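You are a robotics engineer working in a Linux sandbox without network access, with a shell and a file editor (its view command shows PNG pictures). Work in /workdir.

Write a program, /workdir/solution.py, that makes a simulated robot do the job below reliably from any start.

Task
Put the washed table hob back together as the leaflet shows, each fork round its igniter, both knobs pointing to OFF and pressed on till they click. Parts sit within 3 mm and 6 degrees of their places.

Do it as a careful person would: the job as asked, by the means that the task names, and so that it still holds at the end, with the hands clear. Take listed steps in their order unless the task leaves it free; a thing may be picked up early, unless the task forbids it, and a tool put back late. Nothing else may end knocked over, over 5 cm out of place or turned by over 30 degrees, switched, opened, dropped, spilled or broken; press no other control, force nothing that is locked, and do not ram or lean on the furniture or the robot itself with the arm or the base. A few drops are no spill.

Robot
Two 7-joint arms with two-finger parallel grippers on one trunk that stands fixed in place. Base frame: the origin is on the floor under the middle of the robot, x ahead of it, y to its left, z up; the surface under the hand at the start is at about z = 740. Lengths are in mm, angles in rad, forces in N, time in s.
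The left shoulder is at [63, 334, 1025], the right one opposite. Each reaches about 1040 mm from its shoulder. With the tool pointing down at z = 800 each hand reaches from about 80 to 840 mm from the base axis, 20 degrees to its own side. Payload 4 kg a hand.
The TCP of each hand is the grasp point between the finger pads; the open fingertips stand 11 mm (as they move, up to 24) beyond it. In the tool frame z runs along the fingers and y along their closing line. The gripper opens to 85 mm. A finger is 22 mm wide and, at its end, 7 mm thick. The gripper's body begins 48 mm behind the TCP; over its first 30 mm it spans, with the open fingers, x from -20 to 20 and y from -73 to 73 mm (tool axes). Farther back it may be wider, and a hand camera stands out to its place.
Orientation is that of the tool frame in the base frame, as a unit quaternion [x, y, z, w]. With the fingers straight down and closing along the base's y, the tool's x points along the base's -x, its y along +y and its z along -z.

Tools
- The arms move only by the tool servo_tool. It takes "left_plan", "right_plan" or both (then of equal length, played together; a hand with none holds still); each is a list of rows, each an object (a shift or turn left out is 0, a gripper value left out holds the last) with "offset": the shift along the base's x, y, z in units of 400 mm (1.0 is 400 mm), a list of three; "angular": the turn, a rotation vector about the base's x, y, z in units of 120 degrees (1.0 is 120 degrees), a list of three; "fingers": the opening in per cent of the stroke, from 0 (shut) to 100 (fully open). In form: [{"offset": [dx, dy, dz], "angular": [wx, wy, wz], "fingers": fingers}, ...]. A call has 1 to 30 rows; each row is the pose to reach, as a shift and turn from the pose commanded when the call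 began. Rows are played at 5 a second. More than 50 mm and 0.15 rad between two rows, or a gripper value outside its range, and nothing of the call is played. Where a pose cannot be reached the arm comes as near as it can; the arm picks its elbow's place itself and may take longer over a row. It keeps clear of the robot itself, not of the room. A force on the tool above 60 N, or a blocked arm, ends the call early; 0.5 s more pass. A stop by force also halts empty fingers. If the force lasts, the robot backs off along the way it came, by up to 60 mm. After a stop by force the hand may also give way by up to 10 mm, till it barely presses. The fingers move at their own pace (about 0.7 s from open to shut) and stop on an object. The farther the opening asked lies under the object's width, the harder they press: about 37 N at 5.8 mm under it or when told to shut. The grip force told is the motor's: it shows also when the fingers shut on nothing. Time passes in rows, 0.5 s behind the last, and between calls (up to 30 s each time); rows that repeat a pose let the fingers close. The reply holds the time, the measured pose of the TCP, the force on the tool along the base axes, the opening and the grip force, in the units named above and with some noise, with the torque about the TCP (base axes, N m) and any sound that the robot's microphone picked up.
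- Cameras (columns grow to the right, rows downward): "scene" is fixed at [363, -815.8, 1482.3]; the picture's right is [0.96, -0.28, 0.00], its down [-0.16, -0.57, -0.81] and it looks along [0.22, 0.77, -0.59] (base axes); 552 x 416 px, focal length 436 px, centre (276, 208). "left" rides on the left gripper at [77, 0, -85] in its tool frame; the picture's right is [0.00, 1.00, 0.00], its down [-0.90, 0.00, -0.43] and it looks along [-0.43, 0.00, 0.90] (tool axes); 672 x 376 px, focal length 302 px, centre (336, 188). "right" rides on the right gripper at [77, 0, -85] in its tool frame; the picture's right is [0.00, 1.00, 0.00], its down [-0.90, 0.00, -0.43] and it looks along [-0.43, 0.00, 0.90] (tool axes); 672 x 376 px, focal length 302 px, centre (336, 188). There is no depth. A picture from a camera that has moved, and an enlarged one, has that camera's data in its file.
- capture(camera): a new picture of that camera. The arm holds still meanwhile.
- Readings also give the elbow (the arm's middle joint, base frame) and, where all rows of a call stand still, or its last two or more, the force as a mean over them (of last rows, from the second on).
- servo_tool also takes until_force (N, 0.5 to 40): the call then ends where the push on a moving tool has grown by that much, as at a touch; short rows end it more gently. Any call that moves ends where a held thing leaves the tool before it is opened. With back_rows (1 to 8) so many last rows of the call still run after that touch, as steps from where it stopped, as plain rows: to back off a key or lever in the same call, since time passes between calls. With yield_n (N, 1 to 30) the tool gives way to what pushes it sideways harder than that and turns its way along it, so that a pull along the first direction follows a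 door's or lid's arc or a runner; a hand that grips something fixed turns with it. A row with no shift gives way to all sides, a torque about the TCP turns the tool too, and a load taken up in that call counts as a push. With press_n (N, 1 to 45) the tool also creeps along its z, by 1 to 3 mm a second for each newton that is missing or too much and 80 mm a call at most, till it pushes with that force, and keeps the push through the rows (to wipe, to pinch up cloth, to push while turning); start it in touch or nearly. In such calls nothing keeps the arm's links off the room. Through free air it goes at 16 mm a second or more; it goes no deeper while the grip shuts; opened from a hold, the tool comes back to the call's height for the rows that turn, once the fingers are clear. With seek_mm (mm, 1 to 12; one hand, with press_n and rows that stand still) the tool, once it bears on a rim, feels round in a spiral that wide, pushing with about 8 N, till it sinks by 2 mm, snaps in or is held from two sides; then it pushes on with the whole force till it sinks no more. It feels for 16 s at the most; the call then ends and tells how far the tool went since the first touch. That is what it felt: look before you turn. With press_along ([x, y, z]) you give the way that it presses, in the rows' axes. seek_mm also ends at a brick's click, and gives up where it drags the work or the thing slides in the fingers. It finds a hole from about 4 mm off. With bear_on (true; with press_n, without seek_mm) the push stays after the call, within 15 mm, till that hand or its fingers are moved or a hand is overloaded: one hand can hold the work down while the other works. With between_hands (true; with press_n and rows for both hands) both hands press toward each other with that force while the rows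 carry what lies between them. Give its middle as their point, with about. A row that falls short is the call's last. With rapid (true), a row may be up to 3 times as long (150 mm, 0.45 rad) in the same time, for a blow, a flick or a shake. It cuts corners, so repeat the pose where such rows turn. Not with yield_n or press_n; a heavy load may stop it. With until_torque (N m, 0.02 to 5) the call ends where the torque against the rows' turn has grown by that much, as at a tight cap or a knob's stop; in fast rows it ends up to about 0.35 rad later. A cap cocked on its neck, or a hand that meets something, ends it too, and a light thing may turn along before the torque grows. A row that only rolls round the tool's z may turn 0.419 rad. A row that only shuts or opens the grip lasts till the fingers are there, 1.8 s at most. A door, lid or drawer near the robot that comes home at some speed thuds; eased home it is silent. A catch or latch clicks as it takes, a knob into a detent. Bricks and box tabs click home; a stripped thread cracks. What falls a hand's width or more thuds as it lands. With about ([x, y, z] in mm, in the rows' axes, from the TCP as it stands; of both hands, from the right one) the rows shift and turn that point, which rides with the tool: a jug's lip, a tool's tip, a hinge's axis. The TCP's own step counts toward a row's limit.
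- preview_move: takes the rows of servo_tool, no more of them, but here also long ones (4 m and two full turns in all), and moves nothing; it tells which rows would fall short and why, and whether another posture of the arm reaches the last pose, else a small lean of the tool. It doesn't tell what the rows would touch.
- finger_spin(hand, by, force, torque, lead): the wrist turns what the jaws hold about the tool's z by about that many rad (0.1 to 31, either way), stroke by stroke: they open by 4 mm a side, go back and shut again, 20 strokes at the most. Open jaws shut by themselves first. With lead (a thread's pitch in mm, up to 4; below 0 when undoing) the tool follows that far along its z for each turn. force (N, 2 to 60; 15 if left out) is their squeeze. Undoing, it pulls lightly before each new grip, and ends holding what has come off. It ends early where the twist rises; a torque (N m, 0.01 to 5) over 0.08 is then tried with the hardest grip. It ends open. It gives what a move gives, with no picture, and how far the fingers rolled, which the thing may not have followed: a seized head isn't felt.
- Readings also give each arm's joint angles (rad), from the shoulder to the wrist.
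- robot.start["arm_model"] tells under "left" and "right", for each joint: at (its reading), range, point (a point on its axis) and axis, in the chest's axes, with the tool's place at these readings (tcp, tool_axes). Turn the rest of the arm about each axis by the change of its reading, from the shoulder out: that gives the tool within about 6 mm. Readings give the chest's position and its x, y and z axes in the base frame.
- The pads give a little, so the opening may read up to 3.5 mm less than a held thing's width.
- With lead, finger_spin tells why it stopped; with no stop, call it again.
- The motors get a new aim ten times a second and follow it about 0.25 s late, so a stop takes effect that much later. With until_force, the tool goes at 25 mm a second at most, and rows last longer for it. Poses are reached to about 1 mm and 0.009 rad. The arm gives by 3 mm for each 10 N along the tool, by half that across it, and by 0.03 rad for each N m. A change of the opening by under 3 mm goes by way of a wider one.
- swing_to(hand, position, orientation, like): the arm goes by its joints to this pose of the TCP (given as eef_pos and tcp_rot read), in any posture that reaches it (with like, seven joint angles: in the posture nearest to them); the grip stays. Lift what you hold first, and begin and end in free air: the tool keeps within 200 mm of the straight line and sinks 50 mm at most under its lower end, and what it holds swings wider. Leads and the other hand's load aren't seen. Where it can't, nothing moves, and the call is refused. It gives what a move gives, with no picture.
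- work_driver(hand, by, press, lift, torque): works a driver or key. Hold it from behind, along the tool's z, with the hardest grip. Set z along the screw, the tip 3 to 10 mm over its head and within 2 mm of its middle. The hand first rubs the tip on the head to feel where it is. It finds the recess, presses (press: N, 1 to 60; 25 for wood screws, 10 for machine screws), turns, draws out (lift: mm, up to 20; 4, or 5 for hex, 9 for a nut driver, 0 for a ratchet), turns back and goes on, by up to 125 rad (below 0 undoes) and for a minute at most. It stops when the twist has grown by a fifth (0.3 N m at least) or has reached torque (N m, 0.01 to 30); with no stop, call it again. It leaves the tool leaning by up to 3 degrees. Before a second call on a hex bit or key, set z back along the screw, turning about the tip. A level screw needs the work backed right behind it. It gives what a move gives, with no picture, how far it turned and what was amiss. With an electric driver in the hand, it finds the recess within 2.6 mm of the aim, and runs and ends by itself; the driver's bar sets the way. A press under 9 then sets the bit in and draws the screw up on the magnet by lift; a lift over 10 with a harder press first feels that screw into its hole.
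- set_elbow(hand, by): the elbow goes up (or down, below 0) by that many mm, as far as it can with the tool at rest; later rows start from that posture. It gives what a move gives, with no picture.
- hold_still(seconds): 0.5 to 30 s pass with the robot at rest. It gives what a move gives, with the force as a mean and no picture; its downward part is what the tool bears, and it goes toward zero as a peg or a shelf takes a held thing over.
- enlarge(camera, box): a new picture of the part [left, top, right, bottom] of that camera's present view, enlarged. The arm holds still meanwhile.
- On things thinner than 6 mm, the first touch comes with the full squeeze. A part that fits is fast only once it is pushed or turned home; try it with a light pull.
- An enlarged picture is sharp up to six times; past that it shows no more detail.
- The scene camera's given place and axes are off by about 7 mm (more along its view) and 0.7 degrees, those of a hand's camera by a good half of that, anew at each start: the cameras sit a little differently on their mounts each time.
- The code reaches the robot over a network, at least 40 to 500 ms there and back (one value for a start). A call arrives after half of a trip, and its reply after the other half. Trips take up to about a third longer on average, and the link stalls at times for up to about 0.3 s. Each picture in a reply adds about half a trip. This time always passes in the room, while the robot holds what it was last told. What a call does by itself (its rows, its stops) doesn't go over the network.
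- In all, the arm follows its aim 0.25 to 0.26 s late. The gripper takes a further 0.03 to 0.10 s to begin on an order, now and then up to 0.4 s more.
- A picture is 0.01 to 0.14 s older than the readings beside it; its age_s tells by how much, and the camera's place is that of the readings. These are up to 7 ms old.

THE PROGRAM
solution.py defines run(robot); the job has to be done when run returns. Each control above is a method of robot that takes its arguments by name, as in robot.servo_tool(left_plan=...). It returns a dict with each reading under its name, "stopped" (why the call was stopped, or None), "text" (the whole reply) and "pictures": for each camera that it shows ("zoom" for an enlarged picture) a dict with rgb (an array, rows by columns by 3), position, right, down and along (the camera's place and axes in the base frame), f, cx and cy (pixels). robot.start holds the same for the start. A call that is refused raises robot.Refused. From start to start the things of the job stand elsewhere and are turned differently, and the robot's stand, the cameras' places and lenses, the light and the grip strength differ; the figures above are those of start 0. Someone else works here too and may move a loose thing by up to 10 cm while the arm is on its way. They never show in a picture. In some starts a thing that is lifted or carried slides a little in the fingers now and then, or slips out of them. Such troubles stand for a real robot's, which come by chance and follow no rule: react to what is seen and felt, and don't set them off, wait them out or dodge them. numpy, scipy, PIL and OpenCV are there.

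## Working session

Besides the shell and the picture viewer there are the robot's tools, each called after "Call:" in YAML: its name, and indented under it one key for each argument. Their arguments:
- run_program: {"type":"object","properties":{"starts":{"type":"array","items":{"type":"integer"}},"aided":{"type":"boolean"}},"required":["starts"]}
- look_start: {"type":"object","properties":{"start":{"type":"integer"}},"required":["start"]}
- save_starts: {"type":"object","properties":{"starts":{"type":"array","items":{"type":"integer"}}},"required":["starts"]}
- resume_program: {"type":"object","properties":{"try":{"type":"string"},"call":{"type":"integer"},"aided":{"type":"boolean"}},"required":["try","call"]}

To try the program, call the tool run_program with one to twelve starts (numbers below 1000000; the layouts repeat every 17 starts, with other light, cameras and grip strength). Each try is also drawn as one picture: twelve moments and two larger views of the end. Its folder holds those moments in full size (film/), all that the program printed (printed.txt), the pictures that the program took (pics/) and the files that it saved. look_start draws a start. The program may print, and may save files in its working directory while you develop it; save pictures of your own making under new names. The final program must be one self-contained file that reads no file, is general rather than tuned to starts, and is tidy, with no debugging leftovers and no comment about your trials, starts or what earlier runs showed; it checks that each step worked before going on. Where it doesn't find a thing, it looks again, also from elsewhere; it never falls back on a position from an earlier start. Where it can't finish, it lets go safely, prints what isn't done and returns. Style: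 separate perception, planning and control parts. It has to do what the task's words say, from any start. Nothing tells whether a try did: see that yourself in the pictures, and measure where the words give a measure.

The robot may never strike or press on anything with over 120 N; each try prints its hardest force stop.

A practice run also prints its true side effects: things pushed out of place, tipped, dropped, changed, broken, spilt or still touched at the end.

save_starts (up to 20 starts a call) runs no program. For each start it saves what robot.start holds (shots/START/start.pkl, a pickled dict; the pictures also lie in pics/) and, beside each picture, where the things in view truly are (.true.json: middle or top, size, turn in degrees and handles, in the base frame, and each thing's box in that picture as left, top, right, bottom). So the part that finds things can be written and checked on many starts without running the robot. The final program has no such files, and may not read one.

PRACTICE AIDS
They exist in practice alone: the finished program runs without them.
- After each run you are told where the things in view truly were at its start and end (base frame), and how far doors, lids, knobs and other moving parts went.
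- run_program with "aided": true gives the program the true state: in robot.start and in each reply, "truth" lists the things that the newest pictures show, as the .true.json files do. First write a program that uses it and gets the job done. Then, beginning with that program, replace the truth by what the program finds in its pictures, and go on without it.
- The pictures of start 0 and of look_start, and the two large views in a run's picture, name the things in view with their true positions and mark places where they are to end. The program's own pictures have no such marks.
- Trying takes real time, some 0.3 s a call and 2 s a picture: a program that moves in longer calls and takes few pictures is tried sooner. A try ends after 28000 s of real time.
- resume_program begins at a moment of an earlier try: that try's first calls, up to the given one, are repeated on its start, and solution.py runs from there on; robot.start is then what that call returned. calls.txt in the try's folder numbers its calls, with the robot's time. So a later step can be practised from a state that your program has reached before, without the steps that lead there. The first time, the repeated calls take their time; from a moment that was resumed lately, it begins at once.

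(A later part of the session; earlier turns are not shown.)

View /workdir/v/a.png

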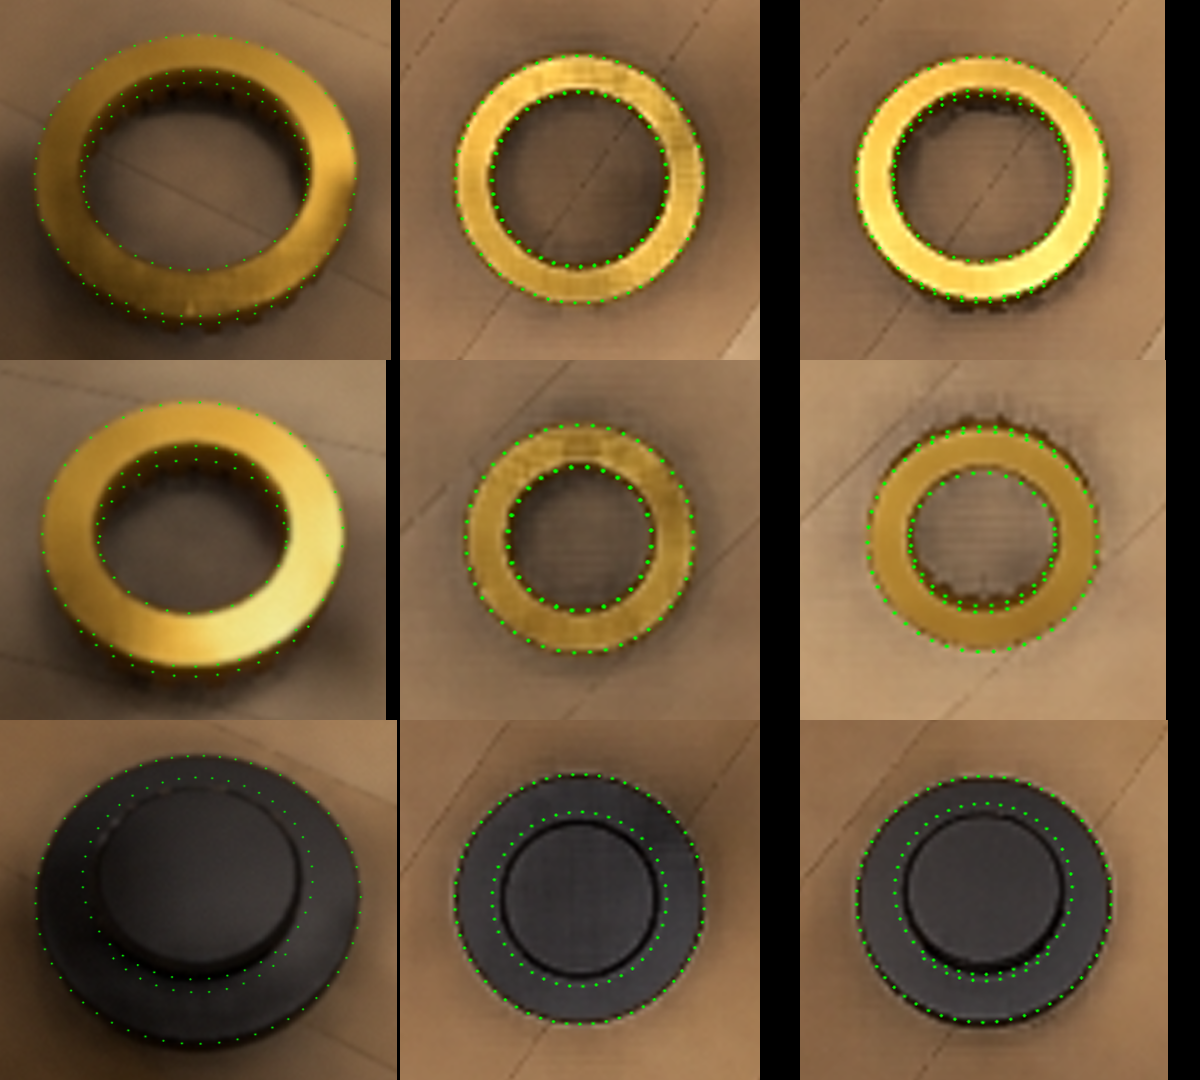

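```bash
cd /workdir && cat src/a_head.py src/b_models.py
```

```text
"""Puts the washed table hob back together in the order of its leaflet.

Lengths are in mm and angles in degrees. A pose is a 4x4 matrix in the base frame.
"""
import contextlib
import itertools
from dataclasses import dataclass, replace

import cv2
import numpy as np
from scipy import ndimage
from scipy.optimize import least_squares
from scipy.spatial.transform import Rotation

TABLE_Z = 740.0
WORK_AREA = np.array([(220.0, -560.0), (1040.0, 840.0)])


# ======================================================================================
# Geometry
# ======================================================================================

def pose(position=(0, 0, 0), yaw=0.0, rotation=None):
    matrix = np.eye(4)
    matrix[:3, :3] = Rotation.from_euler('z', yaw, degrees=True).as_matrix() if rotation is None else rotation
    matrix[:3, 3] = position
    return matrix


def inverse(matrix):
    return pose(-matrix[:3, 3] @ matrix[:3, :3], rotation=matrix[:3, :3].T)


def transform(matrix, points):
    return np.asarray(points, float) @ matrix[:3, :3].T + matrix[:3, 3]


def nudged(matrix, step):
    """The pose shifted by step[:3] and turned about its origin by step[3:]."""
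    turn = Rotation.from_rotvec(step[3:], degrees=True).as_matrix()
    return pose(matrix[:3, 3] + step[:3], rotation=turn @ matrix[:3, :3])


def moved_about(pivot, step):
    """The rigid motion that takes a step along and about the axes of a pivot."""
    return pivot @ nudged(np.eye(4), step) @ inverse(pivot)


def motion(start, goal):
    """The step by which `nudged` turns the one pose into the other."""
    return np.r_[(goal - start)[:3, 3], Rotation.from_matrix(goal[:3, :3] @ start[:3, :3].T).as_rotvec(degrees=True)]


def gap(first, second):
    """By how many mm and degrees two poses differ."""
    return np.linalg.norm(motion(first, second).reshape(2, 3), axis=1)


def straight(start, goal, step):
    """Evenly spaced poses after the start, up to the goal."""
    count = 1 + int(max(gap(start, goal) / (step, 8.2)))
    return [nudged(start, motion(start, goal) * (index + 1) / count) for index in range(count)]


def wrap(angle, period=360.0):
    return (angle + period / 2) % period - period / 2


def heading(matrix):
    return np.degrees(np.arctan2(matrix[1, 0], matrix[0, 0]))


def tilt(matrix):
    return np.degrees(np.arccos(np.clip(matrix[2, 2], -1, 1)))


def apart(first, second):
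    """The level distance between two poses."""
    return np.linalg.norm(first[:2, 3] - second[:2, 3])


def direction(angle):
    return np.array([np.cos(np.radians(angle)), np.sin(np.radians(angle)), 0.0])


# ======================================================================================
# What the things look like. A thing's origin is the middle of its underside, and its x axis
# points along its fork, stripe or prong. The hob's points from the spindles to the burners.
# ======================================================================================

STRIPE, STRAIGHT, ROUND, FAR_HALF, NEAR_HALF = range(5)


def circle(radius, z, sort=ROUND):
    """Edge samples: rows of position, tangent and sort.

    Some circles show clearly on one half only. A stripe's edge is lighter on its left.
    """
    angle = np.linspace(0, 2 * np.pi, int(np.clip(2 * radius, 16, 90)), endpoint=False)
    cos, sin, one = np.cos(angle), np.sin(angle), np.ones_like(angle)
    return np.c_[radius * cos, radius * sin, z * one, -sin, cos, 0 * one, sort * one]


def line(start, end, count, yaw=0.0, sort=STRAIGHT):
    start, end = transform(pose(yaw=yaw), [start, end])
    tangent = (end - start) / np.linalg.norm(end - start)
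    share = (np.arange(count)[:, None] + 0.5) / count
    return np.c_[start + share * (end - start), np.tile(tangent, (count, 1)), np.full(count, sort)]


def rails(x0, x1, offsets, z, count, yaw=0.0):
    """Pairs of edges along x, at these offsets to either side."""
    return [line((x0, side * y, z), (x1, side * y, z), count, yaw) for y in offsets for side in (-1, 1)]


def tube(inner, outer, z0, z1, x=0.0, y=0.0):
    return 'tube', pose((x, y, 0)), (inner, outer, z0, z1)


def block(x0, x1, y0, y1, z0, z1, yaw=0.0):
    return 'block', pose(yaw=yaw), (x0, x1, y0, y1, z0, z1)


@dataclass(eq=False)
class Shape:
    name: str
    kind: str
    radius: float           # of the round body
    height: float
    period: float           # the turn after which the outline repeats, 0 for a round one
    marks: tuple            # (radii, height) of the circles by which it is first spotted
    solids: list
    edges: np.ndarray
    face: tuple = None      # (radius, height) of a circle on its top, whose colour tells it from other kinds
    reverse: 'Shape' = None     # the same part the other way up, if it is small enough to fall that way
    overturned: bool = False

    def __post_init__(self):
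        self.edges = np.vstack(self.edges)

    def with_underside(self, marks, edges, face):
        """Adds what the part looks like upside down, turned about its x axis."""
        solids = [(kind, frame, (*size[:-2], self.height - size[-1], self.height - size[-2]))
                  for kind, frame, size in self.solids]
        self.reverse = replace(self, name='overturned ' + self.name, marks=marks, solids=solids, edges=edges, face=face,
                               reverse=self, overturned=True)
        return self


def pan_shape():
    solids = [tube(42.4, 44, 0, 4), tube(44, 69, 0, 2), tube(74, 77, 6, 10)]
    edges = [circle(42.4, 4.15), circle(42.8, 0, FAR_HALF), circle(44.5, 2.1, NEAR_HALF), circle(68.9, 2),
             circle(76.9, 10.2)]
    return Shape('drip pan', 'pan', 77, 10, 0, ((43.2, 77.5), 5), solids, edges, (55, 2))


def head_shape(size, radius):
    bore, boss, rim = radius - 15.1, radius - 9.7, radius - 0.35
    solids = [tube(bore, boss, 0, 21.5), tube(bore, boss - 1.3, 21.5, 23.1), tube(bore, rim, 9.5, 19)]
    solids += [block(radius - 1, 40, y, y + 2.6, 10, 14) for y in (-6.45, 3.85)]
    edges = [circle(bore, 23.2), circle(boss - 1.3, 23.1), circle(boss, 21.5, FAR_HALF), circle(boss, 19),
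             circle(rim, 19.1), circle(rim, 9.5, NEAR_HALF), *rails(radius + 1, 40, (3.85, 6.45), 14, 7)]
    shape = Shape(size + ' burner head', 'head', radius, 23, 360, ((radius, bore), 20), solids, edges, (0.82 * radius, 19))
    edges = [circle(bore, 23), circle(boss, 23), circle(rim, 13.5), circle(rim, 4, NEAR_HALF),
             *rails(radius + 1, 40, (3.85, 6.45), 13, 7)]
    return shape.with_underside(((radius, bore), 17), edges, (0.82 * radius, 13.5))


def ring_shape(size, radius):
    inner, outer, teeth = radius - 8.6, radius - 0.35, int(radius) - 5
    solids = [tube(inner, outer, 0, 4), tube(inner + 1, outer - 0.2, 4, 11)]
    edges = [circle(outer, 0), circle(inner + 0.1, 0.2), circle(outer - 0.1, 11.1), circle(inner + 0.9, 11.1)]
    for yaw in np.arange(teeth) * 360 / teeth:
        edges += rails(inner + 2, radius - 1, (1.45,), 11.2, 2, yaw)
    shape = Shape(size + ' flame ring', 'ring', radius, 11, 360 / teeth, ((radius, inner), 4), solids, edges, (0.85 * radius, 9))
    edges = [circle(outer, 11), circle(inner, 11), circle(outer, 7, NEAR_HALF), circle(inner, 7, FAR_HALF)]
    shape.with_underside(((radius, inner), 11), edges, (0.85 * radius, 11)).reverse.period = 0
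    return shape


def cover_shape(size, radius):
    solids = [tube(0, radius - 9.5, 0, 6), tube(0, radius - 0.1, 6, 12.5), tube(0, radius - 1.7, 12.5, 14)]
    edges = [circle(radius - 0.1, 12.6), circle(radius - 1.7, 14, NEAR_HALF), circle(radius - 0.1, 6, NEAR_HALF)]
    shape = Shape(size + ' flame cover', 'cover', radius, 14, 0, ((radius,), 10), solids, edges, (0.6 * radius, 14))
    edges = [circle(radius - 0.1, 8), circle(radius - 9.5, 14), circle(radius - 9.5, 8, NEAR_HALF)]
    return shape.with_underside(((radius,), 8), edges, (radius - 14, 14))


def support_shape():
    solids = [tube(79.4, 87.1, 0, 5.6)]
    edges = [circle(radius, z) for radius in (79.4, 87.1) for z in (0.1, 5.7)]
    for yaw in range(0, 360, 90):
        solids += [block(36, 86, -3.3, 3.3, 51.5, 59.1, yaw), block(80, 86, -3.3, 3.3, 0, 59.1, yaw)]
        edges += rails(37, 85, (3.3,), 59.1, 8, yaw) + rails(37, 79, (3.3,), 51.5, 7, yaw)
    return Shape('pan support', 'support', 87, 60, 90, ((80, 87), 4), solids, edges, (83, 5))


def knob_shape():
    solids = [tube(0, 17.8, 0, 12.5), block(-16.8, 16.8, -5.6, 5.6, 12.5, 28)]
    edges = [circle(17.8, 12.6), circle(17.75, 0), *rails(-16, 16, (5.6,), 28, 12)]
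    edges += [line((x, -4.5, 28), (x, 4.5, 28), 4) for x in (-16.8, 16.8)]
    stripe = [(16.8, 1.55, 28.4), (3, 1.55, 28.4), (3, -1.55, 28.4), (16.8, -1.55, 28.4)]
    edges += [line(start, end, count, sort=STRIPE) for start, end, count in zip(stripe, stripe[1:], (16, 3, 16))]
    shape = Shape('hob knob', 'knob', 18, 28, 360, ((18,), 8), solids, edges, (12.6, 12.5))
    edges = [circle(17.8, 28), circle(17.8, 15.5), circle(3.3, 28)]
    shape.with_underside(((18,), 26), edges, (12, 28)).reverse.period = 0
    return shape


def burner_shape(size, radius):
    """The dark disc on the hob with its cup and igniter."""
    inner, outer = radius - 8.7, radius - 4.1
    return Shape(size + ' burner', 'fixture', 41, 30, 0, ((41,), 3),
                 [tube(0, 41, 0, 4), tube(inner, outer, 4, 15.2), tube(0, 2.5, 4, 30, x=-35)],
                 [circle(41, 0), circle(41, 4), circle(inner, 15.2), circle(outer, 15.7)])


def spindle_shape():
    """A knob's spindle with the tick that marks OFF."""
    return Shape('spindle', 'fixture', 3, 14, 0, ((3,), 14), [tube(0, 3, 0, 14)],
                 [circle(3, 0), circle(3, 14)] + rails(20.3, 25, (0.6,), 0, 5))


def hob_shape():
    edges = rails(-140, 85, (199,), 48.5, 20) + [line((x, -190, 48.5), (x, 190, 48.5), 30) for x in (-150, 95)]
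    return Shape('table hob', 'fixture', 250, HOB_TOP, 360, ((), 0), [block(-150, 95, -199, 199, 0, 48.5)], edges)


HOB_TOP = 50.0
BURNER_RADIUS = {'large': 29.0, 'small': 23.0}
BURNER_AT = {'large': pose((0, 102, HOB_TOP)), 'small': pose((0, -102, HOB_TOP))}
SPINDLE_AT = {'large': pose((-120, 40, HOB_TOP)), 'small': pose((-120, -40, HOB_TOP))}
HOB, SPINDLE, PAN, SUPPORT, KNOB = hob_shape(), spindle_shape(), pan_shape(), support_shape(), knob_shape()
BURNERS = {size: burner_shape(size, radius) for size, radius in BURNER_RADIUS.items()}
HEADS = {size: head_shape(size, radius) for size, radius in BURNER_RADIUS.items()}
RINGS = {size: ring_shape(size, radius) for size, radius in BURNER_RADIUS.items()}
COVERS = {size: cover_shape(size, radius + 1) for size, radius in BURNER_RADIUS.items()}
PART_SHAPES = [PAN, *HEADS.values(), *RINGS.values(), *COVERS.values(), SUPPORT, KNOB]


@dataclass(eq=False)
class Thing:
    shape: Shape
    place: np.ndarray = None    # None while it is not known
    fixed: bool = False         # part of the hob, or seated on it


def fingertip_reach(width):
    """How far the fingertips stand beyond the TCP at this opening."""
    return np.interp(width, [0, 20, 34, 46, 58, 70, 85], [24.1, 24, 23.2, 21.6, 19.3, 16, 11])
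```

```bash
cd /workdir && cat src/c_perception.py
```

```text
# ======================================================================================
# Perception: edge models fitted to the pictures of the hand cameras
# ======================================================================================

CAMERA_MOUNT = pose((76.85, 0, -85), rotation=Rotation.from_euler('xz', [-25.5, 90], degrees=True).as_matrix())

CLEAR_SCORE = {'pan': 0.7, 'head': 0.7, 'ring': 0.5, 'cover': 0.76, 'support': 0.75, 'knob': 0.7, 'fixture': 0.75}

# How far a fit may plausibly shift along, and turn about, each axis.
LYING = (30, 30, 0, 0, 0, 20)
LOOSE = (5, 5, 5, 5, 5, 10)
ADRIFT = (10, 10, 15, 10, 10, 0)
PROPPED = (5, 5, 1, 1, 1, 10)
# The same about the finger pads for a part that is held: in a firm grip, and when it slips.
GIVE_AND_SLIP = {'body': ((1, 0.4, 1, 0.7, 1.5, 1), (4, 0.3, 5, 0.7, 10, 7)),
                 'rim': ((1.5, 0.7, 1.5, 2, 1.5, 1), (2, 0.7, 2, 6, 7, 1.5))}


def camera_pose(picture):
    left, _, right = np.linalg.svd(np.array([picture['right'], picture['down'], picture['along']]).T)
    return pose(picture['position'], rotation=left @ right)


def edge_fields(rgb):
    """Two complex images: twice the direction across the edges (of size 1 on a clear one), and the rise in light."""
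    image = np.log(cv2.GaussianBlur(rgb, (0, 0), 1.0) + 25)
    dx, dy = (cv2.Sobel(image, cv2.CV_32F, *order, scale=1 / 8) for order in ((1, 0), (0, 1)))
    xx, yy, xy = (dx * dx).sum(2), (dy * dy).sum(2), (dx * dy).sum(2)
    return (xx - yy + 2j * xy) / (xx + yy + 0.07 ** 2), dx.sum(2) + 1j * dy.sum(2)


def sample(image, pixels):
    """The image's values at pixel positions, given as an array of two or three axes."""
    grid = np.float32(pixels - 0.5).reshape(-1, pixels.shape[-2], 2)
    values = cv2.remap(image, grid, None, cv2.INTER_LINEAR, borderMode=cv2.BORDER_REPLICATE)
    return values.reshape(pixels.shape[:-1] + image.shape[2:])


def hidden_by(shape, place, points, eye):
    """Which of the points the shape hides from the eye."""
    hidden = np.zeros(len(points), bool)
    for kind, frame, size in shape.solids:
        local = inverse(place @ frame)
        start = transform(local, points)
        ray = transform(local, eye) - start
        ray = ray / np.linalg.norm(ray, axis=1, keepdims=True) + 1e-9
        bounds = np.reshape(size[2:] if kind == 'tube' else size, (-1, 2)) + (0.15, -0.15)
        axes = slice(3 - len(bounds), 3)
        cuts = (bounds.T[:, None] - start[:, axes]) / ray[:, axes]
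        enter, leave = np.maximum(cuts.min(0).max(1), 0), cuts.max(0).min(1)
        hit = enter < leave
        if kind == 'tube':
            nearest = np.clip(-(start * ray)[:, :2].sum(1) / (ray[:, :2] ** 2).sum(1), enter, leave)
            radii = [np.hypot(*(start + along[:, None] * ray)[:, :2].T) for along in (nearest, enter, leave)]
            hit &= (radii[0] < size[1] - 0.15) & (np.maximum(radii[1], radii[2]) > size[0] + 0.15)
        hidden |= hit
    return hidden


@dataclass
class Outline:
    points: np.ndarray
    pixels: np.ndarray
    normals: np.ndarray
    stripe: np.ndarray
    cover: float            # the share of the unhidden edges that is in view


class View:
    """A picture of a hand camera. `correction` is the camera's true pose in its stated frame."""

    def __init__(self, picture, tool, width, correction):
        self.stated, self.tool, self.width = tool @ CAMERA_MOUNT, tool, width
        self.focal, self.centre = picture['f'], np.array([picture['cx'], picture['cy']])
        self.rgb = np.float32(picture['rgb'])
        self.smooth = cv2.GaussianBlur(self.rgb, (0, 0), 0.7)
        self.field, self.rise = edge_fields(self.rgb)
        self.correct(correction)

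    def correct(self, correction):
        self.camera = self.stated @ correction
        self.eye, self.from_base = self.camera[:3, 3], inverse(self.camera)
        self.open = np.zeros(self.rgb.shape[:2], np.uint8)
        self.open[2:-2, 2:-2] = 1
        for outline in self.finger_outlines():
            cv2.fillConvexPoly(self.open, cv2.convexHull(np.int32(self.project(transform(self.tool, outline)))), 0)

    def finger_outlines(self):
        tip, half = fingertip_reach(self.width), self.width / 2
        sections = [(tip, 11.5, half - 1, half + 8), (tip - 30, 12, half - 1, half + 15),
                    (tip - 48, 15, half - 5, half + 30), (-55, 21, half / 3, 66 + half / 6)]
        for side, pair in itertools.product((-1, 1), zip(sections, sections[1:])):
            yield [(x, side * y, z) for z, wide, *span in pair for x in (-wide, wide) for y in span]

    def project(self, points):
        local = transform(self.from_base, points)
        return self.centre + self.focal * local[..., :2] / np.maximum(local[..., 2:], 1.0)

    def on_level(self, pixel, z):
        """The point at height z that a pixel shows."""
        ray = self.camera[:3, :3] @ np.r_[(pixel - self.centre) / self.focal, 1]
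        return self.eye + ray * (z - self.eye[2]) / ray[2]

    def index(self, pixels):
        return tuple(np.int32(np.clip(pixels[..., 1 - axis], 0, size - 1)) for axis, size in enumerate(self.open.shape))

    def shows(self, pixels):
        """Which pixels lie in the picture and beside the fingers."""
        return self.open[self.index(pixels)] > 0

    def colours(self, points):
        pixels = self.project(points)
        return sample(self.smooth, pixels)[self.shows(pixels)]

    def trace(self, points, tangents, sorts, cover=1.0):
        pixels = self.project(points)
        along = self.project(points + 0.1 * tangents) - pixels
        normals = along[:, ::-1] * (1, -1) / (np.linalg.norm(along, axis=1, keepdims=True) + 1e-9)
        return Outline(points, pixels, normals, sorts == STRIPE, cover)

    def outline(self, shape, place, others=(), edges=None):
        """The shape's edges as far as they show, with the other things in front of it."""
        edges = shape.edges if edges is None else edges
        points, sorts = transform(place, edges[:, :3]), edges[:, 6]
        sight = transform(inverse(place), self.eye) - edges[:, :3]
        near = (sight[:, 0] * edges[:, 4] - sight[:, 1] * edges[:, 3]) / np.linalg.norm(sight, axis=1) > 0.15
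        facing = ~hidden_by(shape, place, points, self.eye) & (sorts != np.where(near, FAR_HALF, NEAR_HALF))
        keep = facing & self.shows(self.project(points))
        for other in others:
            if apart(place, other.place) < shape.radius + other.shape.radius + 80:
                keep &= ~hidden_by(other.shape, other.place, points, self.eye)
        return self.trace(points[keep], edges[keep, 3:6] @ place[:3, :3].T, sorts[keep], keep.sum() / max(facing.sum(), 1))

    def agreement(self, outline, shifts=0.0):
        """How well the picture's edges run along the outline's, from -1 to 1 for each of its points."""
        index = self.index(outline.pixels + shifts)
        across = outline.normals[:, 0] - 1j * outline.normals[:, 1]
        merit = (self.field[index] * across ** 2).real * self.open[index]
        if outline.stripe.any():
            merit[outline.stripe & ((self.rise[index] * across).real < 0)] = -0.3
        return merit

    def nearest_edges(self, outline, reach):
        """For each point, the distance along its normal to the best edge nearby, and that edge's weight."""
        steps = np.arange(-reach - 1, reach + 1.01, 0.5)
        profile = sample(self.smooth, outline.pixels[:, None] + steps[:, None] * outline.normals[:, None])
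        change = profile[:, 2:] - profile[:, :-2]
        slope = np.linalg.norm(change, axis=2) * ~(outline.stripe[:, None] & (change.sum(2) < 0))
        before, middle, after = slope[:, :-2], slope[:, 1:-1], slope[:, 2:]
        merit = np.sqrt(middle) * ((middle >= before) & (middle > after)) * np.exp(-(steps[2:-2] / reach) ** 2)
        best = np.arange(len(profile)), merit.argmax(1)
        bend = np.minimum(before[best] - 2 * middle[best] + after[best], -1e-6)
        distance = steps[2:-2][best[1]] + 0.5 * np.clip((before[best] - after[best]) / (2 * bend), -1, 1)
        return distance, np.maximum(self.agreement(outline, distance[:, None] * outline.normals), 0) * (merit[best] > 0)


@dataclass(eq=False)
class Sighting:
    shape: Shape
    place: np.ndarray
    score: float            # the share of the outline in view that the picture confirms
    cover: float            # the share of the outline that is in view


def quality(sighting):
    """The score against that of a clear view of this kind of thing."""
    return sighting.score / CLEAR_SCORE[sighting.shape.kind]


def edge_slopes(view, outline, pivot):
    """By how many pixels each point of an outline moves along its normal for each of the six motions."""
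    motions = [np.broadcast_to(axis, outline.points.shape) for axis in pivot[:3, :3].T]
    motions += [np.cross(np.radians(axis), outline.points - pivot[:3, 3]) for axis in pivot[:3, :3].T]
    moves = view.project(outline.points + 0.01 * np.array(motions)) - outline.pixels
    return 100 * (moves * outline.normals).sum(2).T


def refine(views, shape, place, freedom=LYING, others=(), pivot=None, reaches=(3, 2.5, 2, 1.5, 1.5)):
    """Pulls the shape's edges onto those in the pictures. It moves about the pivot, or else about its origin."""
    moved = np.zeros(6)
    for reach in (*reaches, None):
        outlines = {view: view.outline(shape, place, others) for view in views}
        cover = np.mean([outline.cover for outline in outlines.values()])
        if min(len(outline.points) for outline in outlines.values()) < 12:
            return Sighting(shape, place, 0.0, cover)
        distance, weight = np.hstack([view.nearest_edges(outlines[view], reach or 1.5) for view in views])
        if reach is None:
            return Sighting(shape, place, np.mean(weight * np.exp(-distance ** 2 / 2)), cover)
        frame = pose(place[:3, 3]) if pivot is None else pivot
        slopes = np.vstack([edge_slopes(view, outlines[view], frame) for view in views]) * freedom
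        step = np.zeros(6)
        for spread in (reach, reach / 2, reach / 3):
            weighted = slopes.T * weight / (1 + ((distance - slopes @ step) / spread) ** 2) ** 2
            step = np.linalg.solve(weighted @ slopes + np.eye(6), weighted @ distance - moved)
        moved += step
        place = moved_about(frame, step * freedom) @ place


def slide(view, shape, place, reach, others=(), edges=None):
    """Shifts the shape across the view, by up to `reach` mm, to where its edges agree best."""
    edges = shape.edges if edges is None else edges
    outline = view.outline(shape, place, others, edges[::1 + len(edges) // 250])
    if len(outline.points) < 12:
        return 0.0, place
    middle = outline.points.mean(0)
    pixel_size = transform(view.from_base, middle)[2] / view.focal
    span = int(reach / pixel_size) + 1
    shifts = np.mgrid[-span:span + 1, -span:span + 1].reshape(2, -1).T
    merit = view.agreement(outline, shifts[:, None]).mean(1)
    shift = view.on_level(view.project(middle) + shifts[merit.argmax()], middle[2]) - middle
    return merit.max(), pose(shift) @ place


def headings(view, shape, place):
    """The three turns of the shape about its axis at which its straight edges agree best."""
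    edges = shape.edges[shape.edges[:, 6] < ROUND]
    turns = [place @ pose(yaw=yaw) for yaw in wrap(np.arange(0, shape.period, 4.0), shape.period)]
    outline = view.trace(np.vstack([transform(turn, edges[:, :3]) for turn in turns]),
                         np.vstack([edges[:, 3:6] @ turn[:3, :3].T for turn in turns]), np.tile(edges[:, 6], len(turns)))
    merits = view.agreement(outline).reshape(len(turns), -1).sum(1)
    peaks = merits >= ndimage.maximum_filter1d(merits, 1 + len(turns) // 20, mode='wrap')
    return [turns[index] for index in np.argsort(-merits) if peaks[index]][:3]


def locate(view, shape, place, reach, others=(), turned=True, freedom=LYING):
    """Fits a thing that is within `reach` of this place. With `turned`, its heading is searched for too."""
    starts = [place]
    if turned and shape.period:
        place = slide(view, shape, place, reach, others, shape.edges[shape.edges[:, 6] >= ROUND])[1]
        starts, reach = [place, *headings(view, shape, place)], 4
    fits = [refine([view], shape, slide(view, shape, start, reach, others)[1], freedom, others) for start in starts]
    return max(fits, key=lambda fit: fit.score)


class FlatView:
    """A view's edges laid out on a plane, as far as it shows the area between two corners."""
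    STEP = 1.5

    def __init__(self, view, plane, area=WORK_AREA):
        self.view, self.plane = view, plane
        coarse = np.mgrid[area[0][0]:area[1][0]:15, area[0][1]:area[1][1]:15].reshape(2, -1).T
        coarse = np.vstack([coarse[self.shows(coarse)], np.clip(view.eye[:2], *area)])
        self.corner = coarse.min(0) - 15
        size = np.int32((np.ptp(coarse, axis=0) + 30) / self.STEP)
        cells = self.corner + self.STEP * np.indices(size).transpose(1, 2, 0)
        self.shown = cv2.erode(np.float32(self.shows(cells)), np.ones((3, 3)))
        self.field = edge_fields(sample(view.rgb, view.project(self.points(cells))))[0] * self.shown

    def points(self, cells):
        return transform(self.plane, np.insert(cells, 2, 0, axis=-1))

    def shows(self, cells):
        eye = transform(inverse(self.plane), self.view.eye)
        steep = np.linalg.norm(cells - eye[:2], axis=-1) < 1.5 * eye[2]
        return steep & self.view.shows(self.view.project(self.points(cells)))

    def circles(self, radii, count):
        """The middles of the clearest sets of circles with these radii, and how clear each set is."""
        span = int(max(radii) / self.STEP) + 2
        rows, columns = np.mgrid[-span:span + 1, -span:span + 1]
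        band = sum(np.exp(-(np.hypot(rows, columns) - radius / self.STEP) ** 2) for radius in radii)
        kernel = band * np.exp(2j * np.arctan2(rows, columns))

        def spread(image, weights):
            return cv2.filter2D(np.float32(image), -1, np.float32(weights), borderType=cv2.BORDER_CONSTANT)

        merit = spread(self.field.real, kernel.real) + spread(self.field.imag, kernel.imag)
        merit /= np.maximum(spread(self.shown, band), 0.6 * band.sum())
        peaks = np.argwhere((merit > 0.18) & (merit == cv2.dilate(merit, np.ones((15, 15)))))
        peaks = peaks[np.argsort(-merit[tuple(peaks.T)])[:count]]
        return self.points(self.corner + self.STEP * peaks), merit[tuple(peaks.T)]


def looks_like(view, shape, place, table):
    """Whether the top face at this place has the shape's colour, judged against the table's colour."""
    radius, z = shape.face
    colours = view.colours(transform(place, circle(radius, z)[:, :3]))
    if len(colours) < 5:
        return False
    red, green, blue = np.log((np.median(colours, axis=0) + 8) / (table + 8))
    light, grey = (red + green + blue) / 3, red - blue < -0.15
    if shape.kind == 'cover':
        face = np.vstack([circle(share * radius, z)[:, :3] for share in (0.33, 0.58, 0.83, 1.08)])
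        pixels = view.project(transform(place, face))
        if (np.abs(view.field[view.index(pixels)]) * view.shows(pixels)).mean() > 0.2:
            return False
    if shape.kind == 'ring':
        return green - blue > 0.12 or (light > 0.3 and green - blue > -0.17)
    if shape.kind in ('pan', 'head'):
        return grey and light > -0.8
    return light < -0.7 or (grey and light < 0.4)


def table_colour(view):
    points = np.mgrid[300:600:10, -300:650:10, TABLE_Z:TABLE_Z + 1].reshape(3, -1).T
    return np.median(view.colours(points), axis=0)


def find_parts(view, table, others):
    """The parts that stand on the table. Where several kinds fit one spot, the best fit counts."""
    flat, sightings = FlatView(view, pose((0, 0, TABLE_Z + 10))), []
    for shape in PART_SHAPES:
        radii, height = shape.marks
        for spot in flat.circles(radii, 10)[0]:
            place = pose(view.on_level(view.project(spot), TABLE_Z + height) - (0, 0, height))
            if looks_like(view, shape, place, table):
                fit = locate(view, shape, place, 5, others)
                if quality(fit) > 0.65 and fit.cover > 0.55 and looks_like(view, shape, fit.place, table):
                    sightings.append(fit)
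    sightings.sort(key=lambda fit: -quality(fit))
    return [fit for rank, fit in enumerate(sightings)
            if all(apart(fit.place, better.place) > 25 for better in sightings[:rank])]


def fallen_places(view, shape, near):
    """Poses round a point, at any height and with some tilt, whose circles show in the view."""
    radii, height = shape.marks
    tilts = [np.zeros(3)] + [slope * direction(yaw) for slope in (11, 22) for yaw in np.arange(0, 360, 660 / slope)]
    for turn in Rotation.from_rotvec(tilts, degrees=True).as_matrix():
        flat = FlatView(view, pose(np.r_[near[:2], TABLE_Z + 60], rotation=turn), np.array([(-170, -170), (170, 170)]))
        for scale in np.geomspace(0.72, 1.35, int(6 + shape.radius / 4)):
            for spot in flat.circles(np.multiply(radii, scale), 6)[0]:
                place = pose(view.eye + (spot - view.eye) / scale, rotation=turn) @ pose((0, 0, -height))
                if -8 < place[2, 3] - TABLE_Z < 115:
                    yield place


def find_fallen(views, shape, near, others):
    """The best fit of a part that may lie askew on other things, or None. `views` maps views to table colours."""
    round_part, fits = replace(shape, edges=[shape.edges[shape.edges[:, 6] >= ROUND]]), []
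    for view, table in views.items():
        places = [place for place in fallen_places(view, shape, near) if looks_like(view, shape, place, table)
                  and all(other.shape.kind != shape.kind or apart(other.place, place) > 15 for other in others)]
        places.sort(key=lambda place: -sum(slide(each, round_part, place, 2 if each is view else 6)[0] for each in views))
        tried = []
        for place in places:
            if len(tried) < 24 and sum(apart(place, other) < 20 for other in tried) < 6:
                tried.append(place)
                place = refine(views, round_part, place, ADRIFT, others, reaches=(8, 6, 4, 3, 2, 1.5)).place
                for start in headings(view, shape, place) if shape.period else [place]:
                    fit = refine(views, shape, start, LOOSE, others)
                    if fit.cover > 0.5 and looks_like(view, shape, fit.place, table):
                        fits.append(fit)
    best = max(fits, key=quality, default=None)
    return best if best and quality(best) > 0.65 else None


def hob_things(place):
    """The hob's body, its burners and its spindles."""
    return ([Thing(HOB, place, True)] + [Thing(BURNERS[size], place @ at, True) for size, at in BURNER_AT.items()]
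            + [Thing(SPINDLE, place @ at, True) for at in SPINDLE_AT.values()])


def find_hob(view):
    """The hob's pose, from two dark discs at the right distance and the outline round them; or None."""
    spacing = apart(*BURNER_AT.values())
    whole = Shape('hob with burners', 'fixture', 250, 80, 360, ((), 0), HOB.solids, [HOB.edges] + [
        BURNERS[size].edges + np.r_[at[:3, 3], 0, 0, 0, 0] for size, at in BURNER_AT.items()])
    discs, fits = FlatView(view, pose((0, 0, TABLE_Z + HOB_TOP + 3))).circles((41,), 6)[0][:, :2], []
    for large, small in itertools.permutations(discs, 2):
        if abs(np.linalg.norm(large - small) - spacing) < 14:
            yaw = np.degrees(np.arctan2(*(large - small)[::-1])) - 90
            place = pose(np.r_[(large + small) / 2, TABLE_Z], yaw)
            body = refine([view], HOB, place, reaches=(8, 6, 4, 3, 2))
            if apart(body.place, place) < 10:
                fits.append((body.score, refine([view], whole, place)))
    score, best = max(fits, key=lambda fit: fit[0], default=(0, None))
    return best.place if score > 0.3 and best.cover > 0.5 else None


def calibrate(views, things):
    """Finds how the camera really sits on its mount from views of things at rest, and their true places."""
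    step = np.zeros(6)
    for reach in (14, 5, 3):
        marks = []
        for view, (number, thing) in itertools.product(views, enumerate(things)):
            usable = thing.shape is not HOB and (thing.shape is not SPINDLE or reach < 10)
            if usable and view.outline(thing.shape, thing.place, things[:1]).cover > 0.65:
                fit = locate(view, thing.shape, thing.place, reach, things[:1], turned=False)
                if quality(fit) > 0.65 and fit.cover > 0.6:
                    point = view.outline(thing.shape, fit.place).points.mean(0)
                    marks.append((inverse(view.stated), number, point - fit.place[:3, 3], view.project(point), view))
        if len(marks) < 12:
            return None

        def misfit(unknowns):
            undo, shifts = inverse(nudged(np.eye(4), unknowns[:6])), unknowns[6:].reshape(-1, 2)
            errors = []
            for to_camera, number, offset, pixel, view in marks:
                local = transform(undo @ to_camera, things[number].place[:3, 3] + offset + np.r_[shifts[number], 0])
                errors.append(view.centre + view.focal * local[:2] / local[2] - pixel)
            return np.r_[np.ravel(errors), unknowns[:6] / (20, 20, 40, 2, 2, 2), unknowns[6:] / 50]

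        result = least_squares(misfit, np.r_[step, np.zeros(2 * len(things))], loss='soft_l1', f_scale=0.3)
        step = result.x[:6]
        for thing, shift in zip(things, result.x[6:].reshape(-1, 2)):
            thing.place = pose(np.r_[shift, 0]) @ thing.place
        large, small = things[1].place[:3, 3], things[2].place[:3, 3]
        hob = pose(np.r_[(large + small)[:2] / 2, TABLE_Z], np.degrees(np.arctan2(*(large - small)[1::-1])) - 90)
        for thing, fresh in zip(things, hob_things(hob)):
            thing.place = fresh.place
        for view in views:
            view.correct(nudged(np.eye(4), step))
    return nudged(np.eye(4), step) if np.median(np.abs(result.fun[:2 * len(marks)])) < 0.5 else None


def best_spot(sightings):
    """Groups sightings of one shape by place, and gives the place with the most support; or None."""
    def support(group):
        return sum(quality(fit) * fit.cover - 0.55 for fit in group)

    groups = []
    for fit in sorted(sightings, key=lambda fit: -quality(fit) * fit.cover):
        group = next((group for group in groups if apart(group[0].place, fit.place) < 25), None)
        if group is None:
            groups.append([fit])
        else:
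            group.append(fit)
    best = max(groups, key=support, default=[])
    return best[0].place if support(best) > 0.2 else None


def lies_flat(place):
    return place[2, 3] < TABLE_Z + 4 and tilt(place) < 4


def settled(place):
    """The pose, laid flat on the table if it is nearly so."""
    return pose(np.r_[place[:2, 3], TABLE_Z], heading(place)) if lies_flat(place) else place


def fit_held(view, shape, expected):
    """The pose of the part in the fingers, where it may have slid, turned or swung by a good deal."""
    pads = view.tool @ pose((0, 0, 18))
    give, slip = np.array(GIVE_AND_SLIP['rim' if shape is PAN else 'body'])
    firm = refine([view], shape, expected, give, pivot=pads)
    outline = view.outline(shape, expected, edges=shape.edges[::1 + len(shape.edges) // 200])
    if len(outline.points) < 12:
        return firm
    steps = slip * np.random.default_rng(0).normal(size=(8000, 6)) * np.linspace(0.2, 1.2, 8000)[:, None]
    turns = Rotation.from_rotvec(steps[:, 3:], degrees=True).as_matrix()
    points = transform(inverse(pads), outline.points) @ turns.transpose(0, 2, 1) + steps[:, None, :3]
    merits = view.agreement(outline, view.project(transform(pads, points)) - outline.pixels).mean(1)
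    fits = [refine([view], shape, moved_about(pads, step) @ expected, 2 * give, pivot=pads)
            for step in steps[np.argsort(-merits)[:12]]]
    better = [fit for fit in fits if fit.cover > 0.8 * firm.cover and fit.score > firm.score + 0.08]
    return max(better, key=quality, default=firm)
```

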